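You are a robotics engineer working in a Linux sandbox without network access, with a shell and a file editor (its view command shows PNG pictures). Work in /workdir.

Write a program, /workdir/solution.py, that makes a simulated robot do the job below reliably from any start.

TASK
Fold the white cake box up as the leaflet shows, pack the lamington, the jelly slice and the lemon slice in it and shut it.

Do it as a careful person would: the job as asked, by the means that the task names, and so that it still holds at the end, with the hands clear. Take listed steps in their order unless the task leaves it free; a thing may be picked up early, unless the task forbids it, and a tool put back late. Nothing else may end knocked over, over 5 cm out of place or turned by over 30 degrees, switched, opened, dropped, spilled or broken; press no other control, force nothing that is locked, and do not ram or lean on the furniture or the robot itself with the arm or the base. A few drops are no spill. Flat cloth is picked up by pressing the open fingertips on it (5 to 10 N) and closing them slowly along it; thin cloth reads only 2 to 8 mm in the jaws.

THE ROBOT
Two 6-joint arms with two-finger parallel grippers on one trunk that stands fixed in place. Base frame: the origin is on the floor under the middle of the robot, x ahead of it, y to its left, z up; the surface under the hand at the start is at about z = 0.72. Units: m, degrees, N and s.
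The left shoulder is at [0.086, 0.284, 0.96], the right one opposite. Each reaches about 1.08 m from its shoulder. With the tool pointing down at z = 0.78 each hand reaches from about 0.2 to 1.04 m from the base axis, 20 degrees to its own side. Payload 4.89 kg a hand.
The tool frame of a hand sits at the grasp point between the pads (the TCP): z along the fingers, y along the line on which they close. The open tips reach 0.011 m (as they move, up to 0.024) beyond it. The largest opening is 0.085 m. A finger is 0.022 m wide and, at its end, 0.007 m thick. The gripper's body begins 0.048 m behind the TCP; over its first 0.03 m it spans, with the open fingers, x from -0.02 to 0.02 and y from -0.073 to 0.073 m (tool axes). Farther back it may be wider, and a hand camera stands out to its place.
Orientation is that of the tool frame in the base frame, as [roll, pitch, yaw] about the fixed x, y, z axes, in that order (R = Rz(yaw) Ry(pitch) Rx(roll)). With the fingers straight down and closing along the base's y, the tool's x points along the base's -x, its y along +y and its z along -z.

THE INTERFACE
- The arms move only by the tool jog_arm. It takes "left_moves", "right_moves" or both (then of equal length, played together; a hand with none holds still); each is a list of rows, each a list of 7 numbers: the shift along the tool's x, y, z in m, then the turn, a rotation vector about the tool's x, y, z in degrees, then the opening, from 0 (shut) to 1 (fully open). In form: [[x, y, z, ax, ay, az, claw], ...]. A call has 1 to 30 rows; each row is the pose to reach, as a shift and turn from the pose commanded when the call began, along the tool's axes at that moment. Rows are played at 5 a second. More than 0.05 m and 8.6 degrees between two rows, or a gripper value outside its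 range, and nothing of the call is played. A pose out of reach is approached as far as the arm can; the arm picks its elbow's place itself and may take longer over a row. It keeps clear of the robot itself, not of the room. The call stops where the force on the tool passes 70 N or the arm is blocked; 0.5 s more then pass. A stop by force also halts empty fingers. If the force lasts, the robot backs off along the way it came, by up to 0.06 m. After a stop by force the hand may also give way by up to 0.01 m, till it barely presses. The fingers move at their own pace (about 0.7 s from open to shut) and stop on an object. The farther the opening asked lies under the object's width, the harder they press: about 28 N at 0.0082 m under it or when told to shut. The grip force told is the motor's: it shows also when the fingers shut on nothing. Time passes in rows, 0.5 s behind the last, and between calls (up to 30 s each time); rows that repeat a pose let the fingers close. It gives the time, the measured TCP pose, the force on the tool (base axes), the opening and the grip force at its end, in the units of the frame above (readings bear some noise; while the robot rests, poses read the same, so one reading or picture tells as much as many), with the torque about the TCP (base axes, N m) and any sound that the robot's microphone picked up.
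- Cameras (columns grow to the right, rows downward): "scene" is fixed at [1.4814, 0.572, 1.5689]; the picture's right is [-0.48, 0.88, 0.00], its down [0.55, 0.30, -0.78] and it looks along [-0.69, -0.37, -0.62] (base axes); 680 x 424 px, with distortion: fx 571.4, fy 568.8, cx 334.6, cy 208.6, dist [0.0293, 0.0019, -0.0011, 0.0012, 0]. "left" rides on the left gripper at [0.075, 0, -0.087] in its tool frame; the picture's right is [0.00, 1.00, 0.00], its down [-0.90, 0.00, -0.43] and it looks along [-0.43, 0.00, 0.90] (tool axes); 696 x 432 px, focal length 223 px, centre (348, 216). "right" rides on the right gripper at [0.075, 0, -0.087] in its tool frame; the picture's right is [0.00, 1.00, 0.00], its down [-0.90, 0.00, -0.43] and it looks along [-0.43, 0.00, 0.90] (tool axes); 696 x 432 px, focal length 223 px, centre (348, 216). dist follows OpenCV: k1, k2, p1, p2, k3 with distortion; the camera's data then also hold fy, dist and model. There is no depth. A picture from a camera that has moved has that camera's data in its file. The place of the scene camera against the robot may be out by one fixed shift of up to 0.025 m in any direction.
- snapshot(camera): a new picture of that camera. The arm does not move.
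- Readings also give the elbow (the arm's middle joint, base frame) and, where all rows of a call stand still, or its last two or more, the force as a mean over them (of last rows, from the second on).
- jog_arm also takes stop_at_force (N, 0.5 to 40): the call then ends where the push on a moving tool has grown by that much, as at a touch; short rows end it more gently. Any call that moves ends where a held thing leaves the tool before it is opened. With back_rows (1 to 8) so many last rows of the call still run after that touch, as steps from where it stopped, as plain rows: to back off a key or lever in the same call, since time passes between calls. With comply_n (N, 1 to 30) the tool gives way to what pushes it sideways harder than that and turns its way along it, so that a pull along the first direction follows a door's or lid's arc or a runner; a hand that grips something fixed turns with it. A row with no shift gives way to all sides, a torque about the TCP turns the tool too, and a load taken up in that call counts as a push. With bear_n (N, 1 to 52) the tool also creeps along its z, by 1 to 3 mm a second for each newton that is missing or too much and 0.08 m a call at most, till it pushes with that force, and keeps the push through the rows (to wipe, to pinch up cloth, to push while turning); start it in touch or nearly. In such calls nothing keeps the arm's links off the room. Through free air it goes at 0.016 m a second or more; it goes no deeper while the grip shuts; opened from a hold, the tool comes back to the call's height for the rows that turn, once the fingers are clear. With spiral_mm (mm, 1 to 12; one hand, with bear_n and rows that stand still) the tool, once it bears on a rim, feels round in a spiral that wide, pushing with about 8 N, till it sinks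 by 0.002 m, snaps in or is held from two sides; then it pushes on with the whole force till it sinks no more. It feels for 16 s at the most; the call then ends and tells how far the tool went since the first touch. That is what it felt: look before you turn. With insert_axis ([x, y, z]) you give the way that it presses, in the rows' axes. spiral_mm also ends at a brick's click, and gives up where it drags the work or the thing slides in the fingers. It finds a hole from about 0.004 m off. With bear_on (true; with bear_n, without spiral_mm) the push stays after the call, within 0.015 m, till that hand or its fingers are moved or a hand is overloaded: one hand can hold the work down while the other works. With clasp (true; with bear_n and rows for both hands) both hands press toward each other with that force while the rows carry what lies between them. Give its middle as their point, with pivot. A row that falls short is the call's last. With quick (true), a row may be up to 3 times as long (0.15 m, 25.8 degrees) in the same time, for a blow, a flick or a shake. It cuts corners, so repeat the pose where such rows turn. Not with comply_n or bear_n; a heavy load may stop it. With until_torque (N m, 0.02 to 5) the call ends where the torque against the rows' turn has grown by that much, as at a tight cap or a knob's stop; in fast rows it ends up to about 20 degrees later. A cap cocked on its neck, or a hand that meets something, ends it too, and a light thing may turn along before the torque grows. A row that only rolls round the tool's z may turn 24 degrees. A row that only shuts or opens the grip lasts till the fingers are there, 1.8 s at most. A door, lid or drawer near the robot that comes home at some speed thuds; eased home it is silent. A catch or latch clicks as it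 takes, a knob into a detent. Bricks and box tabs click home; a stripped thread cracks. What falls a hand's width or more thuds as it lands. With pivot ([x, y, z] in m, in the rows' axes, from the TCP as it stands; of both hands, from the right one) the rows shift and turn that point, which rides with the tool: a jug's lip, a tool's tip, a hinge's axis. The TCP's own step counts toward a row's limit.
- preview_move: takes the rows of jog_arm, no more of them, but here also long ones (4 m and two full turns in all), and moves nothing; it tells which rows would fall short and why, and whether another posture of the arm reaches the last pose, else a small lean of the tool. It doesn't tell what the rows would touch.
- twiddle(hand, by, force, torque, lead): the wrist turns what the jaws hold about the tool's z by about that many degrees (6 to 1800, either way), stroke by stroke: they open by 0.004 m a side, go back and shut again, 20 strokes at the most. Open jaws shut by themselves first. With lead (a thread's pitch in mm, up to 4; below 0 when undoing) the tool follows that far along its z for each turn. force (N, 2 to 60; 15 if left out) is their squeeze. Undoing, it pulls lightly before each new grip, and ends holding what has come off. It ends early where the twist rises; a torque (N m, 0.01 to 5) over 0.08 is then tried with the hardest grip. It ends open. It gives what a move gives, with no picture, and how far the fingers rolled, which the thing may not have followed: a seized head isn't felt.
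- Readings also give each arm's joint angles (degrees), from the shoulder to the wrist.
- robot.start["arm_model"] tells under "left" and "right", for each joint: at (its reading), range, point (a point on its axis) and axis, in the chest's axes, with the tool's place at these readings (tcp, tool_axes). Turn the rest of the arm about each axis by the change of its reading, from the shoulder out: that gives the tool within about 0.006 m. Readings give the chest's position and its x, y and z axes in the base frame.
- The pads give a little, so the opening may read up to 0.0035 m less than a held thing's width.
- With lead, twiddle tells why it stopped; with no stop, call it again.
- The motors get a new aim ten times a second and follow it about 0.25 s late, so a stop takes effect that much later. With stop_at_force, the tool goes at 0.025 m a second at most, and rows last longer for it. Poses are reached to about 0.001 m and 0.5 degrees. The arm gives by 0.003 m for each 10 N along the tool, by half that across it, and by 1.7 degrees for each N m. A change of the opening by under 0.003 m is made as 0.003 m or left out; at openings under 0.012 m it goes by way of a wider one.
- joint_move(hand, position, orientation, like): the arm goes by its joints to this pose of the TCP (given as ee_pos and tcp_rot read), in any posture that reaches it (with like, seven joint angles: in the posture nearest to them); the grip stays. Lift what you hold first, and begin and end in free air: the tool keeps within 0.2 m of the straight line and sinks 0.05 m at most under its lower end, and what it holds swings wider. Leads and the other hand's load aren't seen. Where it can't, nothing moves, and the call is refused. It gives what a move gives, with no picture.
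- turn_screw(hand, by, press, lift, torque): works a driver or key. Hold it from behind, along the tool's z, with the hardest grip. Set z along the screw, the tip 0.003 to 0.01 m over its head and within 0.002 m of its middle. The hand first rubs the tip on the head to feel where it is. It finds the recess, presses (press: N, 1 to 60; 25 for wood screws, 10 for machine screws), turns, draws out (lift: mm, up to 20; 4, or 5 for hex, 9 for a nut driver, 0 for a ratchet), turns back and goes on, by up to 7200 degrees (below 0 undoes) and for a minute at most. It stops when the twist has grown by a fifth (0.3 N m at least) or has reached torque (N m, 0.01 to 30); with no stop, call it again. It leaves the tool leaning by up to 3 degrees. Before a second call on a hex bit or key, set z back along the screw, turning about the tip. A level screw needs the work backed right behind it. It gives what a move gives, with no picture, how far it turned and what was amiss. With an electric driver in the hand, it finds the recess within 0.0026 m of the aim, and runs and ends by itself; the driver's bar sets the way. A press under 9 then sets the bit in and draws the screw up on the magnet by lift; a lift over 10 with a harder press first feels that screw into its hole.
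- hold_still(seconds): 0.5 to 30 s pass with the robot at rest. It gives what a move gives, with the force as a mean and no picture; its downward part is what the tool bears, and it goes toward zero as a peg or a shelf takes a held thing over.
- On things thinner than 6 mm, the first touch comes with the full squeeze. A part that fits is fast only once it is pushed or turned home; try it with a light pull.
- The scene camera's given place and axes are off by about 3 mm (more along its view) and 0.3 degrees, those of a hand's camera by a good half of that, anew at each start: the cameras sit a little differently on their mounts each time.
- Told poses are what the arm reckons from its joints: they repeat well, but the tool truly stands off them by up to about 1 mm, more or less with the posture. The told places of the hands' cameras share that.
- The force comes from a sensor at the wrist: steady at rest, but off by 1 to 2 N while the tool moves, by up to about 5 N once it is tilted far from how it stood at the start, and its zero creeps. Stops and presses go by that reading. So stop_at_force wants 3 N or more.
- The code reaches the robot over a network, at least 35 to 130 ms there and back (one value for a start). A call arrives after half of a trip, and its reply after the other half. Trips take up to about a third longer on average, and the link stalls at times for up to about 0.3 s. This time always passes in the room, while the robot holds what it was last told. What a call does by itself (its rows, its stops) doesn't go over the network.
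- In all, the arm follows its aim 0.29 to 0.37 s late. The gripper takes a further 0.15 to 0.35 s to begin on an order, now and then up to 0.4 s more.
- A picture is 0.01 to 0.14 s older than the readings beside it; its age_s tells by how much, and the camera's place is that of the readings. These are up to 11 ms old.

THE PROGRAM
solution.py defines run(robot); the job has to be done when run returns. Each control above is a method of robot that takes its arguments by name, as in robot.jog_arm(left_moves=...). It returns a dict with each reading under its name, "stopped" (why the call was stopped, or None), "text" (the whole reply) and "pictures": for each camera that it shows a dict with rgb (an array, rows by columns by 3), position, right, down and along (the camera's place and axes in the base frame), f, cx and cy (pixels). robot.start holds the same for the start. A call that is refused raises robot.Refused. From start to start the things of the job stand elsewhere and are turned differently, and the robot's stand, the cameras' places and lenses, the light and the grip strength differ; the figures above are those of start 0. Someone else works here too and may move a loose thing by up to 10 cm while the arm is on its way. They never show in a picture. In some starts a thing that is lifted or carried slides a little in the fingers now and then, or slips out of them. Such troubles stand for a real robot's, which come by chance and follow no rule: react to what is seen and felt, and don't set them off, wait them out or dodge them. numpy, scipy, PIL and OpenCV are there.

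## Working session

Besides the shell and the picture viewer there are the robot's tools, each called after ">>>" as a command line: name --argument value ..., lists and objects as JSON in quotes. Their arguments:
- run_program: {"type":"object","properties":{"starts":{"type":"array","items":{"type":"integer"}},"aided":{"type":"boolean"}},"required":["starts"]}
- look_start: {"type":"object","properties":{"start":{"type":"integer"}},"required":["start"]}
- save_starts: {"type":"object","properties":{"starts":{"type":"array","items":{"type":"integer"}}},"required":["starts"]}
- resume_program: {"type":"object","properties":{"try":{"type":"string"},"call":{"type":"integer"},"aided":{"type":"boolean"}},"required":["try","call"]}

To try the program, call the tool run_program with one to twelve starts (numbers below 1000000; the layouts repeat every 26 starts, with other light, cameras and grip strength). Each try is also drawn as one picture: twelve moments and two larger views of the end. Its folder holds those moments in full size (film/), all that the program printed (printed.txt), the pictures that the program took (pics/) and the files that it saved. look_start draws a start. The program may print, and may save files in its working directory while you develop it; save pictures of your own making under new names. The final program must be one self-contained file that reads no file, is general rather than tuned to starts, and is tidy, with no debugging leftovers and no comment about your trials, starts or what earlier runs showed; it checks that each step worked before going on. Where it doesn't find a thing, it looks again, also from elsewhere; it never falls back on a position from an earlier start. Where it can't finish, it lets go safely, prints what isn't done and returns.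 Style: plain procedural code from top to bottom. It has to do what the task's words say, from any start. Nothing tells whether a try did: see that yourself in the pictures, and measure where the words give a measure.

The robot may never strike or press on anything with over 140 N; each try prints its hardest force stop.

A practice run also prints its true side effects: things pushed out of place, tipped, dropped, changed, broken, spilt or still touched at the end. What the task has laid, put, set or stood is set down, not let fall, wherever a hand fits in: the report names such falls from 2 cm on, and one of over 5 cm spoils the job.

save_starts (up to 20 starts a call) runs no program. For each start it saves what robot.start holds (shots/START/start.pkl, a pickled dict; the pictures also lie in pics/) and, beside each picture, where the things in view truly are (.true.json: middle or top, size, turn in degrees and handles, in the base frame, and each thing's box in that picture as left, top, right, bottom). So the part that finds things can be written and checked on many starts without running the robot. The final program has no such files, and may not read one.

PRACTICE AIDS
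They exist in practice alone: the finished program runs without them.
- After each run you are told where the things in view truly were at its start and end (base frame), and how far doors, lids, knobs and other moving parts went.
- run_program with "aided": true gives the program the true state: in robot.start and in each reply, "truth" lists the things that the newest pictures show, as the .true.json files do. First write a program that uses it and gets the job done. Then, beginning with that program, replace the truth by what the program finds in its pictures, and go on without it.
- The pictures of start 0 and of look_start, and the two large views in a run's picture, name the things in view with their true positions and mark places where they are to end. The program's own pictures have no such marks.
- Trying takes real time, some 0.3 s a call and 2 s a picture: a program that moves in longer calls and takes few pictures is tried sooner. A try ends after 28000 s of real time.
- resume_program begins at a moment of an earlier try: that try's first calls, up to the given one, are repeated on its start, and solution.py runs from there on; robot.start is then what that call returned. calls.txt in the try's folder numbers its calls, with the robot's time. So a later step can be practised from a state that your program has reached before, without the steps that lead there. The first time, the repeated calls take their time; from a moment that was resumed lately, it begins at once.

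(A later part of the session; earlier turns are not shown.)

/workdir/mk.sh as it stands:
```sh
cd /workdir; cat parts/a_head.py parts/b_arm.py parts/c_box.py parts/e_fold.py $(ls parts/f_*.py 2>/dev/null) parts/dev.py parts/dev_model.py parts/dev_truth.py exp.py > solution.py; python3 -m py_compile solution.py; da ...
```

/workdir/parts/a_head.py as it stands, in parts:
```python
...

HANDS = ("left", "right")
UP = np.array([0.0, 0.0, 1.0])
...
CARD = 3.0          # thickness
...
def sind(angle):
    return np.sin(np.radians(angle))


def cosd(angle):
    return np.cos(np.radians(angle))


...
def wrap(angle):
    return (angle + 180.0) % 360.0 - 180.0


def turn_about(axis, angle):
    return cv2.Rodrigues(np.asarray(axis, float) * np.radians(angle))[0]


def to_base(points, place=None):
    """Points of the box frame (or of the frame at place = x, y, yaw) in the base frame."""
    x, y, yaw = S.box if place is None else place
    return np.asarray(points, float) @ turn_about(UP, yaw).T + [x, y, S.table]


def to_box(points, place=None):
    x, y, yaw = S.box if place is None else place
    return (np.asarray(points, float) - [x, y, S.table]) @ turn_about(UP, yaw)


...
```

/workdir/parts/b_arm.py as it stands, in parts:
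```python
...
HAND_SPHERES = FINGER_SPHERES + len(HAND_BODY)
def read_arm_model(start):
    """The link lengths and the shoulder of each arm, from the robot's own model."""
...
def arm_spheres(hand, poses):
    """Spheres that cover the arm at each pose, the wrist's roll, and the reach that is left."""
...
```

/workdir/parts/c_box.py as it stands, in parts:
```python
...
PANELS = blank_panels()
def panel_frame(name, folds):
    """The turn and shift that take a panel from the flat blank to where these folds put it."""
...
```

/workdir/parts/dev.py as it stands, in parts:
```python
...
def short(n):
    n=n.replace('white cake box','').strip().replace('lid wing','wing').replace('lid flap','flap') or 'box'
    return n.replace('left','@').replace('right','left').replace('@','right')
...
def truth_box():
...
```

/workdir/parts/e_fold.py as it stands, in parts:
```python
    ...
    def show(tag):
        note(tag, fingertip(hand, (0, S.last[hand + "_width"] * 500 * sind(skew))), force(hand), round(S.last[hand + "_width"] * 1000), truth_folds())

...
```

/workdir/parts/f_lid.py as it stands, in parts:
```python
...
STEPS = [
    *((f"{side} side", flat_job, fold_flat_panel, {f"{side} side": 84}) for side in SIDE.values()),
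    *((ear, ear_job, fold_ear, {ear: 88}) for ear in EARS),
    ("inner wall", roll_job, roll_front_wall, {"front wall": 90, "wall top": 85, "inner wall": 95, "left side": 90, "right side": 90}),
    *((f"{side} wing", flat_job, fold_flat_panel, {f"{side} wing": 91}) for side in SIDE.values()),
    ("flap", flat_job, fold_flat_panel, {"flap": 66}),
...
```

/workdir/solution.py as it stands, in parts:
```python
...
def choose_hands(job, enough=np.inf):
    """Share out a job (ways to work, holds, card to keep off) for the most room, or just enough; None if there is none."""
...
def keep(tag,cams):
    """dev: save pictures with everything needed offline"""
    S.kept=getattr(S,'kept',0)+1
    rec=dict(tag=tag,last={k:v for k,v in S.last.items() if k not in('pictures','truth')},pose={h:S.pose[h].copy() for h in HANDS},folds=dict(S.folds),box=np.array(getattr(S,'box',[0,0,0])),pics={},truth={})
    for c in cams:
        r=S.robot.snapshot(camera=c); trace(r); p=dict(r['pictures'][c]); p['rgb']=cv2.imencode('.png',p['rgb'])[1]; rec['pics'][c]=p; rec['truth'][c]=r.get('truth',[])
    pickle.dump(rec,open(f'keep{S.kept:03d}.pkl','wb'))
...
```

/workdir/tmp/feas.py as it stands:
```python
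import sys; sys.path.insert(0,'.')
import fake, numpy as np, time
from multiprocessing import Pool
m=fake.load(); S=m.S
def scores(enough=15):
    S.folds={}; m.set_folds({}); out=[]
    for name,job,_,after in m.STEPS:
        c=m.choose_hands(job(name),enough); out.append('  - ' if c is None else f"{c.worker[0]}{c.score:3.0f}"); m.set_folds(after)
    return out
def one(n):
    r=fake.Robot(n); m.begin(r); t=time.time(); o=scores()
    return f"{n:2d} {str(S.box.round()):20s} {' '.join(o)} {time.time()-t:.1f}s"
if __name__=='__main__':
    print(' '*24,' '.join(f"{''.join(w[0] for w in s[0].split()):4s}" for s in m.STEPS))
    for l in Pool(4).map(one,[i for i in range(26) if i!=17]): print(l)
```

```bash
cd /workdir
ls -la --time-style=full-iso runs/034_start*/film.png | awk '{print $7,$9}'; ls runs/034_start9
cat > lab.py <<'EOF'
# offline access to kept pictures
import pickle,glob,cv2,numpy as np,importlib.util
def load():
    spec=importlib.util.spec_from_file_location('sol','/workdir/solution.py'); m=importlib.util.module_from_spec(spec); spec.loader.exec_module(m); return m
def recs(run):
    out=[]
    for f in sorted(glob.glob(f'/workdir/runs/{run}/keep*.pkl')):
        r=pickle.load(open(f,'rb'))
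        for p in r['pics'].values(): p['rgb']=cv2.imdecode(p['rgb'],1)
        out.append(r)
    return out
def sheet(ims,nc,sc=1.0,path='/workdir/tmp/m.png'):
    h,w=max(i.shape[0] for i in ims),max(i.shape[1] for i in ims)
    W=np.zeros((h*((len(ims)+nc-1)//nc),w*nc,3),'u1')
    for k,i in enumerate(ims): W[h*(k//nc):h*(k//nc)+i.shape[0],w*(k%nc):w*(k%nc)+i.shape[1]]=i if i.ndim==3 else i[...,None]
    cv2.imwrite(path,cv2.resize(W,None,fx=sc,fy=sc,interpolation=cv2.INTER_AREA if sc<1 else cv2.INTER_CUBIC)[...,::-1])
EOF
python3 - <<'EOF'
import sys; sys.path.insert(0,'/workdir')
import lab
R=lab.recs('034_start13'); print([(r['tag'],list(r['pics'])) for r in R]); print({k:v for k,v in R[0]['pics']['left'].items() if k!='rgb'})
lab.sheet([p['rgb'] for r in R for p in r['pics'].values()],4,0.5)
EOF
```

```text
00:00:00.000000000 runs/034_start0/film.png
00:00:00.000000000 runs/034_start1/film.png
00:00:00.000000000 runs/034_start11/film.png
00:00:00.000000000 runs/034_start13/film.png
00:00:00.000000000 runs/034_start15/film.png
00:00:00.000000000 runs/034_start21/film.png
00:00:00.000000000 runs/034_start22/film.png
00:00:00.000000000 runs/034_start3/film.png
00:00:00.000000000 runs/034_start4/film.png
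00:00:00.000000000 runs/034_start7/film.png
00:00:00.000000000 runs/034_start8/film.png
00:00:00.000000000 runs/034_start9/film.png
calls.txt
film
film.png
keep001.pkl
keep002.pkl
keep003.pkl
keep004.pkl
keep005.pkl
keep006.pkl
keep007.pkl
keep008.pkl
keep009.pkl
keep010.pkl
keep011.pkl
keep012.pkl
keep013.pkl
keep014.pkl
pics
printed.txt
solution.py
[('survey', ['left', 'right', 'scene']), ('survey', ['left', 'right']), ('survey', ['left', 'right']), ('survey', ['left', 'right']), ('parked', ['scene']), ('low', ['left']), ('low', ['left']), ('low', ['left']), ('cakes', ['left']), ('cakes', ['left']), ('cakes', ['left']), ('low', ['right']), ('low', ['right']), ('low', ['right'])]
{'position': array([0.3738, 0.2603, 1.1469]), 'right': array([0.0028, 1.    , 0.0025]), 'down': array([ 0.9027, -0.0036,  0.4303]), 'along': array([ 0.4303,  0.0011, -0.9027]), 'f': 222.7, 'cx': 348.0, 'cy': 216.0, 'age_s': 0.019}
```

View /workdir/tmp/m.png

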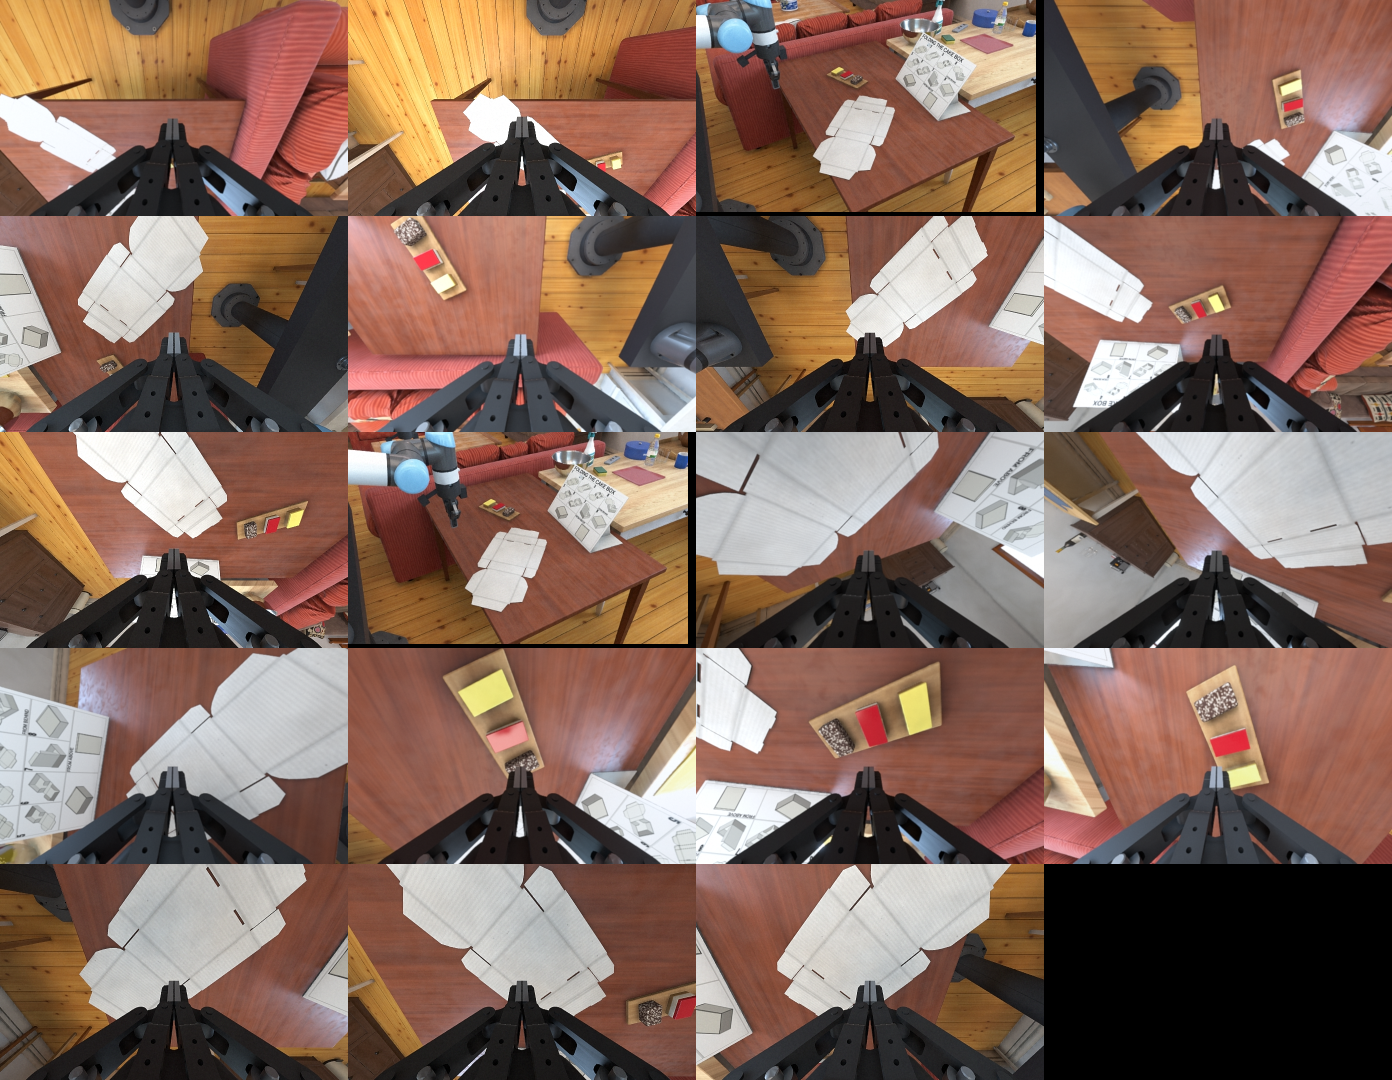

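```bash
cd /workdir && cat > parts/d_eyes.py <<'EOF'


# ---------------------------------------------------------------- pictures

def make_view(camera, picture):
    """A picture with its camera, a measure of how much each pixel looks like card, and a mask of the robot."""
    rgb = picture["rgb"].astype(np.float32)
    red, green, blue = cv2.split(cv2.GaussianBlur(rgb, (0, 0), 0.7))
    view = SimpleNamespace(
        camera=camera, rgb=rgb, position=1000 * np.array(picture["position"]),
        axes=np.array([picture["right"], picture["down"], picture["along"]]),
        focal=np.array([picture["f"], picture.get("fy", picture["f"])]), centre=np.array([picture["cx"], picture["cy"]]),
        dist=picture.get("dist", [0.0] * 5), light=green + blue, pale=np.log((green + blue + 20) * (green + 10) / (red + 10)))
    view.free = ~robot_mask(view)
    grey = (red < 1.25 * green) & (blue > 0.68 * green) & (blue < 1.35 * green)
    view.white = np.where(grey & (green > 0.42 * np.percentile(green[view.free], 98)), 1, -1).astype(np.float32) * view.free
    return view


def robot_mask(view):
    height, width = view.light.shape
    pixels = np.stack(np.meshgrid(np.arange(2, width, 4), np.arange(2, height, 4)), -1)
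    rays = np.concatenate([(pixels - view.centre) / view.focal, np.ones((*pixels.shape[:2], 1))], -1) @ view.axes
    rays /= np.linalg.norm(rays, axis=-1, keepdims=True)
    covered = np.zeros(rays.shape[:2], bool)
    for hand in HANDS:
        arm = arm_spheres(hand, S.pose[hand])
        first = HAND_SPHERES if hand == view.camera else 0
        centres, radii = arm.centres[0, first:] - view.position, arm.radii[first:] + (25 if view.camera == "scene" else 5)
        along = rays @ centres.T
        covered |= ((along > 0) & ((centres ** 2).sum(1) - along ** 2 < radii ** 2)).any(-1)
    covered = cv2.resize(covered.astype(np.uint8), (width, height), interpolation=cv2.INTER_NEAREST)
    if view.camera != "scene":
        tips = 0.13 + 0.40 * S.pose[view.camera][6]
        fingers = np.array([(-tips, 0.05), (tips, 0.05), (1.6, 0.83), (1.6, 1.2), (-1.6, 1.2), (-1.6, 0.83)])
        cv2.fillPoly(covered, [(fingers * view.focal + view.centre).astype(np.int32)], 1)
    return covered > 0


def eye(view):
    """The camera's place and axes, corrected for the way it sits on its mount."""
    mount = S.mounts[view.camera]
    return view.position + mount[:3] @ view.axes, turn_about(mount[3:], 1).T @ view.axes


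def project(view, points):
    """The pixels of points of the base frame; what lies behind the camera lands far outside the picture."""
    position, axes = eye(view)
    x, y, depth = np.moveaxis((points - position) @ axes.T, -1, 0)
    x, y = x / np.maximum(depth, 1.0), y / np.maximum(depth, 1.0)
    if any(view.dist):
        k1, k2, p1, p2, k3 = view.dist
        square = np.minimum(x * x + y * y, 2.0)
        radial = 1 + square * (k1 + square * (k2 + square * k3))
        x, y = x * radial + 2 * p1 * x * y + p2 * (square + 2 * x * x), y * radial + 2 * p2 * x * y + p1 * (square + 2 * y * y)
    return np.stack([np.where(depth > 1.0, x, 50.0), y], -1) * view.focal + view.centre - 0.5


def sample(image, pixels):
    """The image's values at these pixels (rows of them), and zero outside it."""
    if not pixels.size:
        return np.zeros(pixels.shape[:-1] + image.shape[2:])
    return cv2.remap(np.asarray(image, np.float32), pixels.astype(np.float32), None, cv2.INTER_LINEAR)


def placed(points, places):
    """Points of a thing, for each of many places (x, y, yaw) of it on the table."""
    cos, sin = cosd(places[:, 2:]), sind(places[:, 2:])
    x, y, z = points.T
    return np.stack([places[:, :1] + cos * x - sin * y, places[:, 1:2] + sin * x + cos * y, S.table + z + 0 * cos], -1)


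def place_grid(middle, reach, step):
    return np.stack(np.meshgrid(*[np.arange(-r, r + s / 2, s) + m for m, r, s in zip(middle, reach, step)]), -1).reshape(-1, 3)


def best_place(probes, places):
    """The place at which most probes agree; a probe is a view, an image of it, points of a thing and their weights."""
    score = np.zeros(len(places))
    for view, image, points, weights in probes:
        for k in range(0, len(places), 8000):
            score[k:k + 8000] += sample(image, project(view, placed(points, places[k:k + 8000]))) @ weights
    return places[score.argmax()], score.max()


def fit_edges(views, shape, values, spread, searches=(12, 6, 3, 3)):
    """Adjust values (with this prior spread) till the white edges of a shape lie on those in the pictures.

    shape(values) gives a function that lists the edges for a view: points, outward steps and, if asked, which show.
    Gives the values, their uncertainty, and for each view which of its edge points show and which were found.
    """
    start, values, spread = np.array(values, float), np.array(values, float), np.array(spread, float)
    for search in searches:
        edges, found = shape(values), []
        for view in views:
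            points, outward, shows = edges(view, True)
            pixels = project(view, points)
            normals = edge_normals(view, points, outward, pixels)
            offsets, seen = find_edges(view, pixels, normals, search, shows)
            found.append(SimpleNamespace(pixels=pixels, normals=normals, offsets=offsets, shows=seen, hit=np.isfinite(offsets)))
        slopes = []
        for k, step in enumerate(0.02 * np.minimum(spread, 10)):
            edges = shape(values + step * (np.arange(len(values)) == k))
            slopes.append(np.concatenate([((project(view, edges(view, False)[0][f.hit]) - f.pixels[f.hit]) * f.normals[f.hit]).sum(1)
                                          for view, f in zip(views, found)]) / step)
        slopes, offsets = np.transpose(slopes), np.concatenate([f.offsets[f.hit] for f in found])
        change = np.zeros(len(values))
        for scale in np.geomspace(search, max(search / 8, 0.5), 8):
            weights = 1 / (1 + ((offsets - slopes @ change) / scale) ** 2) ** 2
            normal = slopes.T @ (slopes * weights[:, None]) + np.diag(spread ** -2)
            change = np.linalg.solve(normal, slopes.T @ (weights * offsets) + (start - values) / spread ** 2)
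        values += change
    shape(values)
    for f in found:
        f.hit = np.abs(np.nan_to_num(f.offsets, nan=9.0)) < 1.5
    return values, np.sqrt(np.diag(np.linalg.inv(normal))), found


def edge_normals(view, points, outward, pixels):
    """In the picture, the unit vectors that point out across edges; outward holds each edge's direction and its outside."""
    along = project(view, points + outward[:, 0]) - pixels
    normals = along[:, ::-1] * [1, -1] / np.maximum(np.linalg.norm(along, axis=1, keepdims=True), 1e-9)
    return normals * np.sign(((project(view, points + outward[:, 1]) - pixels) * normals).sum(1, keepdims=True))


def find_edges(view, pixels, normals, search, shows):
    """How far along each normal the picture steps from card to something else (or NaN), and which could be looked at."""
    ticks = np.arange(-search - 3, search + 3.1, 0.5)
    line = pixels[:, None] + normals[:, None] * ticks[:, None]
    seen = shows & (sample(view.free, line[:, np.abs(ticks) <= 4]).min(1, initial=1) > 0.99)
    sideways = normals[:, None, ::-1] * [1.2, -1.2]
    pale, light = (sum(sample(image, line + k * sideways) for k in (-1, 0, 1)) / 3 for image in (view.pale, view.light))
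    drop = (pale[:, :-4] - pale[:, 4:]) * (sample(view.free, line[:, 4:]) > 0.99)
    peak = (drop[:, 4:-4] * (1 - 0.5 * np.abs(ticks[6:-6]) / search)).argmax(1) + 6
    rows = np.arange(len(pixels))[:, None]
    around = peak[:, None] + np.arange(-4, 5)
    fall = np.maximum(light[rows, around - 1] - light[rows, around + 1], 0) ** 2 + 1e-6
    offsets = (fall * ticks[around]).sum(1) / fall.sum(1)
    return np.where(seen & (drop[rows[:, 0], peak - 2] > 0.15), offsets, np.nan), seen


# ---------------------------------------------------------------- seeing the box

def outline_points(outline, pitch):
    """Points along an outline, each with the direction of its edge and the outward one."""
    outline = np.array(outline, float)
    turn = np.sign(cv2.contourArea(outline.astype(np.float32), oriented=True))
    rows = []
    for a, b in zip(outline, np.roll(outline, -1, 0)):
        length = np.linalg.norm(b - a)
        count, (x, y) = int(length / pitch), (b - a) / length
        rows += [[(*(a + (b - a) * (k + 1) / (count + 1)), 0), (x, y, 0), (turn * y, -turn * x, 0)] for k in range(count)]
    return np.array(rows)


def blank_chart():
    """The flat blank at a pixel per mm, each panel with its number, and the edge points of each panel."""
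    chart = np.full((700, 700), -1, np.int32)
    for number, (_, _, _, outline) in enumerate(PANELS.values()):
        cv2.fillPoly(chart, [np.round(16 * (np.array(outline) + 350)).astype(np.int32)], number, shift=4)
    edges = {}
    for name, (_, _, _, outline) in PANELS.items():
        rows = outline_points(outline, 7.0)
        beyond = np.round(rows[:, 0] + 1.4 * rows[:, 2] + 350).astype(int)
        edges[name] = rows, chart[beyond[:, 1], beyond[:, 0]] >= 0
    return chart, edges


CHART, PANEL_EDGES = blank_chart()
EDGE_PANEL = np.concatenate([[name] * len(rows) for name, (rows, _) in PANEL_EDGES.items()])
EDGE_CREASE = np.concatenate([crease for _, crease in PANEL_EDGES.values()])


def first_card(frames, position, points):
    """How far the first card lies along the lines from a place through points, as a share of their length."""
    nearest = np.full(len(points), np.inf)
    for number, (turn, shift) in enumerate(frames):
        origin, rays = (position - shift) @ turn, (points - position) @ turn
        for depth in (0, CARD):
            share = (depth - origin[2]) / np.where(np.abs(rays[:, 2]) < 1e-6, 1e-6, rays[:, 2])
            spot = np.clip(np.round(origin[:2] + share[:, None] * rays[:, :2] + 350), 0, 699).astype(int)
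            nearest = np.where((share > 0) & (CHART[spot[:, 1], spot[:, 0]] == number), np.minimum(nearest, share), nearest)
    return nearest


def box_edges(place, folds):
    """The function that lists the edges of the box's white faces for a view."""
    frames = [(turn_about(UP, place[2]) @ turn, to_base(shift, place)) for turn, shift in (panel_frame(name, folds) for name in PANELS)]
    rows = np.concatenate([PANEL_EDGES[name][0] @ turn.T for name, (turn, _) in zip(PANELS, frames)])
    counts = [len(PANEL_EDGES[name][0]) for name in PANELS]
    normal = np.repeat([turn[:, 2] for turn, _ in frames], counts, 0)
    middle = rows[:, 0] + np.repeat([shift for _, shift in frames], counts, 0) + normal * CARD / 2

    def edges(view, test):
        position = eye(view)[0]
        distance = np.linalg.norm(position - middle, axis=1, keepdims=True)
        sight = (position - middle) / distance
        facing = (sight * normal).sum(1, keepdims=True)
        across = np.cross(rows[:, 1], sight)
        across *= np.sign((across * rows[:, 2]).sum(1, keepdims=True)) / np.linalg.norm(across, axis=1, keepdims=True)
        points = middle + CARD / 2 * np.where(EDGE_CREASE[:, None], across, normal * np.sign(facing))
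        if not test:
            return points, None, None
        pixel = distance / view.focal[0]
        open_view = first_card(frames, position, points - 1.5 * across) > 1 - 5 / np.maximum(np.abs(facing[:, 0]), 0.3) / distance[:, 0]
        behind = first_card(frames, position, points + (1 + 1.5 * pixel) * across)
        rim = ~EDGE_CREASE & (CARD * (sight * rows[:, 2]).sum(1) > 0.9 * pixel[:, 0]) & (behind > 0.98)
        return points, np.stack([rows[:, 1], across], 1), open_view & (np.abs(facing[:, 0]) > 0.12) & (np.isinf(behind) | rim)
    return edges


def box_probes(views, gap):
    """Probes for the box as it is thought to stand: card just inside its outline, none just outside."""
    edges, probes = box_edges(S.box, S.folds), []
    for view in views:
        points, outward, shows = edges(view, True)
        points, across = points[shows][::3], outward[shows][::3, 1]
        probes.append((view, view.white, to_box(np.vstack([points - gap * across, points + gap * across])), np.repeat([1, -1], len(points))))
    return probes


def search_blank(views):
    """The place of the flat blank, anywhere before the robot."""
    rows = np.concatenate([rows for rows, _ in PANEL_EDGES.values()])[~EDGE_CREASE][::4]
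    points = np.vstack([rows[:, 0] - 18 * rows[:, 2], rows[:, 0] + 18 * rows[:, 2]])
    points[:, 2] = CARD
    on_card = CHART[(points[:, 1] + 350).astype(int), (points[:, 0] + 350).astype(int).clip(0)] >= 0
    probes = [(view, view.white, points, np.where(on_card, 1 / on_card.mean(), -1 / (1 - on_card.mean()))) for view in views]
    place, _ = best_place(probes, place_grid((675, 0, 0), (400, 475, 176), (25, 25, 8)))
    return best_place(probes, place_grid(place, (30, 30, 8), (5, 5, 1)))[0]


def calibrate(views):
    """Fit the flat blank's place, the table's height and the mounts of the cameras to pictures from many sides."""
    def shape(values):
        S.box, S.table = values[:3], values[3]
        S.mounts = dict(zip(CAMERAS, values[4:].reshape(3, 6)))
        return box_edges(S.box, S.folds)

    spread = [30, 30, 10, 8] + [1.2, 1.2, 2, 0.15, 0.15, 0.15] * 2 + [15, 15, 15, 0.3, 0.3, 0.3]
    return fit_edges(views, shape, [*S.box, S.table] + [0] * 18, spread, (16, 10, 6, 3, 3))
EOF
sed -i 's/^HANDS = ("left", "right")/HANDS = ("left", "right")\nCAMERAS = (*HANDS, "scene")/' parts/a_head.py
sed -i 's#parts/c_box.py parts/e_fold.py#parts/c_box.py $(ls parts/d_*.py) parts/e_fold.py#' mk.sh
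cat >> lab.py <<'EOF'
STARTS=[0,1,3,4,7,8,9,11,13,15,21,22]
def setup(m,n):
    S=m.S; m.read_arm_model(pickle.load(open(f'/workdir/shots/{n%26}/start.pkl','rb')))
    S.table=720.0; S.folds={}; S.obstacles={}; S.mounts={c:np.zeros(6) for c in m.CAMERAS}; S.T={}; S.fresh=set()
def views(m,R,tags=None):
    out=[]
    for r in R:
        if tags is None or r['tag'] in tags:
            m.S.pose=r['pose']; out+=[m.make_view(c,p) for c,p in r['pics'].items()]
    return out
def truth(m,R):
    S=m.S; S.T={}
    for r in R:
        for T in r['truth'].values():
            for t in T: S.T[m.short(t['name'])]=t
    S.fresh=set(S.T); return m.truth_box()
def draw(m,view,f=None,sc=1):
    im=view.rgb.copy(); im[~view.free]=im[~view.free]*0.5+[0,0,70]; im=cv2.resize(im.clip(0,255).astype('u1'),None,fx=sc,fy=sc,interpolation=cv2.INTER_CUBIC)
    if f is not None:
        for p,h in zip(f.pixels[f.shows],f.hit[f.shows]): cv2.circle(im,tuple((((p+0.5)*sc-0.5)*16).round().astype(int)),20,(0,255,0) if h else (255,0,255),-1,shift=4)
    return im
EOF
cat > tmp/t1.py <<'EOF'
import sys,time; sys.path.insert(0,'/workdir')
import lab,numpy as np
m=lab.load(); S=m.S
for n in [int(a) for a in sys.argv[1:]] or lab.STARTS:
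    R=lab.recs(f'034_start{n}'); lab.setup(m,n); tb=lab.truth(m,R); t=time.time()
    V=lab.views(m,R,('survey','parked')); t1=time.time()
    S.box=m.search_blank(V); c=S.box.copy(); t2=time.time()
    vals,sd,found=m.calibrate(V); t3=time.time()
    e=lambda b:np.r_[b[:2]-tb[:2],m.wrap(b[2]-tb[2])]
    print(n,'coarse',e(c),'fit',e(S.box).round(2).tolist(),round(S.table,1),'hit',sum(f.hit.sum() for f in found),sum(f.shows.sum() for f in found),*S.mounts.values(),f'{t1-t:.1f} {t2-t1:.1f} {t3-t2:.1f}')
    out=[]
    for v in lab.views(m,R,('low',)):
        b,sd,f=m.fit_edges([v],lambda x:m.box_edges(x,{}),S.box,[10,10,5]); out.append(str(e(b)))
    print('     low',*out)
lab.sheet([lab.draw(m,v,f) for v,f in zip(V,found)],3,0.67)
EOF
sh mk.sh; python3 tmp/t1.py
```

```text
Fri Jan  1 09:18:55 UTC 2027
0 coarse [5.  0.6 1.3] fit [0.27, -0.32, -0.07] 723.8 hit 1153 1192 [-1.1 -0.2 -2.6 -0.  -0.  -0.2] [ 1.  -0.3 -1.4  0.1 -0.2  0.1] [ -7.1 -10.4  15.4   0.    0.2  -0.2] 0.2 5.6 0.7
     low [ 0.5 -0.1  0.2] [ 0.  -2.7 -0.4] [-0.7  0.   0.3] [-0.3  1.7 -0.2] [-2.4 -0.1 -0.3] [-0.6 -0.9 -0.2]
1 coarse [ 3.2  1.  -0. ] fit [0.07, 0.21, 0.12] 725.9 hit 1226 1263 [-0.3  1.   0.4 -0.1 -0.2  0.1] [ 1.1  1.4 -1.4 -0.1  0.   0.1] [  1.6 -12.3  19.9   0.1  -0.1   0.1] 0.2 5.6 0.7
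     low [-1.3 -0.8 -0.1] [-0.5  0.3  0.5] [ 0.4 -1.3  0. ] [ 0.6  1.9 -0.9] [-0.2  5.3  0.6] [-0.1 -2.4 -0.4]
3 coarse [3.2 7.4 0.2] fit [-0.35, 0.99, 0.03] 726.9 hit 1146 1236 [-0.1  0.7 -0.2  0.   0.1  0.1] [ 3.1  1.2 -3.1 -0.1  0.1  0.3] [-5.1 -8.9 14.4  0.4 -0.1  0.2] 0.1 4.8 0.7
     low [-1.5 -0.5 -0.3] [0.3 0.3 0.4] [ 0.6 -2.1 -0.1] [ 1.5  0.4 -0.4] [-0.2  4.5  0.3] [-3.2 -0.8 -0.3]
4 coarse [-1.2 -4.6  2. ] fit [-0.96, 0.82, -0.09] 724.6 hit 1150 1164 [ 0.5  0.5 -4.1 -0.  -0.   0. ] [ 2.8  0.3 -4.3  0.1  0.2  0.1] [ 6.3  1.8 12.2 -0.1 -0.  -0. ] 0.1 4.9 0.7
     low [-2.   1.  -0.4] [0.7 0.8 0. ] [-1.2  0.  -0.4] [ 2.7  1.6 -0.5] [-0.9  4.   0. ] [-5.  -3.8 -0.8]
7 coarse [ 3.  -8.4  1.1] fit [-2.47, -0.08, -0.02] 723.5 hit 1225 1232 [-0.7  1.9  0.1 -0.1 -0.1 -0. ] [ 2.6  1.  -2.1 -0.1  0.2  0.1] [18.2 -3.4  3.4  0.2 -0.   0.1] 0.1 5.2 0.7
     low [-2.3 -0.1 -0.4] [-2.6  2.   0.2] [-1.1 -2.1 -0.3] [ 2.7  0.6 -0.1] [-1.1  3.2  0.3] [-2.2 -3.9 -0.3]
8 coarse [ -0.4 -11.    1. ] fit [-1.6, 2.98, -0.02] 723.2 hit 1136 1201 [ 0.2  0.8 -0.5 -0.   0.1  0. ] [ 2.   1.6 -3.3 -0.1  0.3  0.2] [ 7.6 10.1 -1.1  0.   0.4  0.3] 0.1 4.7 0.7
     low [0.4 2.9 0.1] [-0.2  2.6  0.1] [-1.7  1.8 -0.2] [1.7 1.8 0.3] [-2.1  3.9  0.1] [-3.8  1.7  0.6]
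9 coarse [ 7.6 -4.   0.4] fit [-0.8, -1.93, -0.06] 722.9 hit 1107 1128 [-2.   2.2 -1.1 -0.1 -0.   0. ] [ 0.7  0.9 -2.5 -0.1  0.1 -0.1] [-14.2   1.    3.7  -0.2  -0.   -0.3] 0.1 5.0 0.7
     low [-4.   1.1  0.3] [-0.8 -0.8 -0.1] [-0.9  1.9  0.2] [-0.4 -1.1  0.1] [ 0.9 -2.3 -0.3] [-0.9 -2.   0.2]
11 coarse [-5.6 -2.6  1.3] fit [-0.33, 0.43, -0.08] 723.6 hit 1091 1093 [-0.5  0.8 -3.5 -0.1  0.  -0.1] [-0.8 -0.5 -1.   0.1  0.  -0.1] [  8.1 -12.1  15.   -0.3  -0.1  -0.1] 0.1 4.6 0.7
     low [-1.2  2.7 -0.4] [-3.4 -0.4  0.3] [ 2.1 -0.4 -0.2] [ 1.8  1.5 -0.5] [ 0.3  0.8 -0.1] [ 1.6 -0.5 -0.4]
13 coarse [ 8.2 -8.8 -0. ] fit [-1.46, 0.2, 0.05] 724.2 hit 1168 1181 [-1.3  1.5 -0.9 -0.2 -0.  -0.1] [-0.1  1.7  1.  -0.1  0.   0. ] [-16.4  -6.4  12.5   0.1  -0.4  -0.1] 0.1 5.1 0.7
     low [-7.8  3.2  0.4] [-3.1 -0.3  0.3] [-2.3  1.8  0.3] [-0.4  1.1  0.2] [-0.7 -0.1 -0.1] [-0.8 -0.3  0.3]
15 coarse [-3.8  5.   0.4] fit [-2.77, 0.3, 0.31] 723.1 hit 1173 1176 [-0.6  0.9 -3.1 -0.1  0.1 -0.2] [ 0.9  1.  -0.3  0.1  0.2  0.1] [ -0.7 -13.9  12.    0.1  -0.3  -0. ] 0.1 5.1 0.7
     low [-3.5  3.2  0.6] [-2.4 -0.4 -0. ] [-2.4  1.   0.5] [-2.2  0.6  0.5] [-1.6 -0.6  0.1] [-3.  -0.5  0.6]
21 coarse [0.4 9.  1.4] fit [-1.68, -0.41, 0.11] 724.3 hit 1140 1151 [-2.7  0.2 -1.9  0.1 -0.1 -0.1] [-1.5  1.4 -4.7 -0.1 -0.1 -0. ] [10.5  4.7 -0.6 -0.1 -0.   0.2] 0.1 6.0 0.7
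     low [-2.9  2.3  0.3] [-1.4 -3.2  0.2] [ 2.8 -2.3  0. ] [-2.2  1.2  0.5] [-0.5 -0.5  0. ] [-2.3 -0.3  0.4]
22 coarse [-9.   1.   1.3] fit [-0.62, -0.94, -0.03] 723.0 hit 1191 1262 [-0.6 -0.7 -6.5  0.2  0.2  0. ] [ 0.5 -0.4  0.9 -0.1 -0.2  0.1] [-0.1  9.9 -1.2  0.2 -0.1 -0.1] 0.1 5.6 0.7
     low [-0.1  3.1  0. ] [-1.9  0.6 -0. ] [-0.1 -1.1  0.1] [-0.  -0.5 -0.2] [-1.   0.9 -0. ] [-1.  -0.6 -0.2]
```

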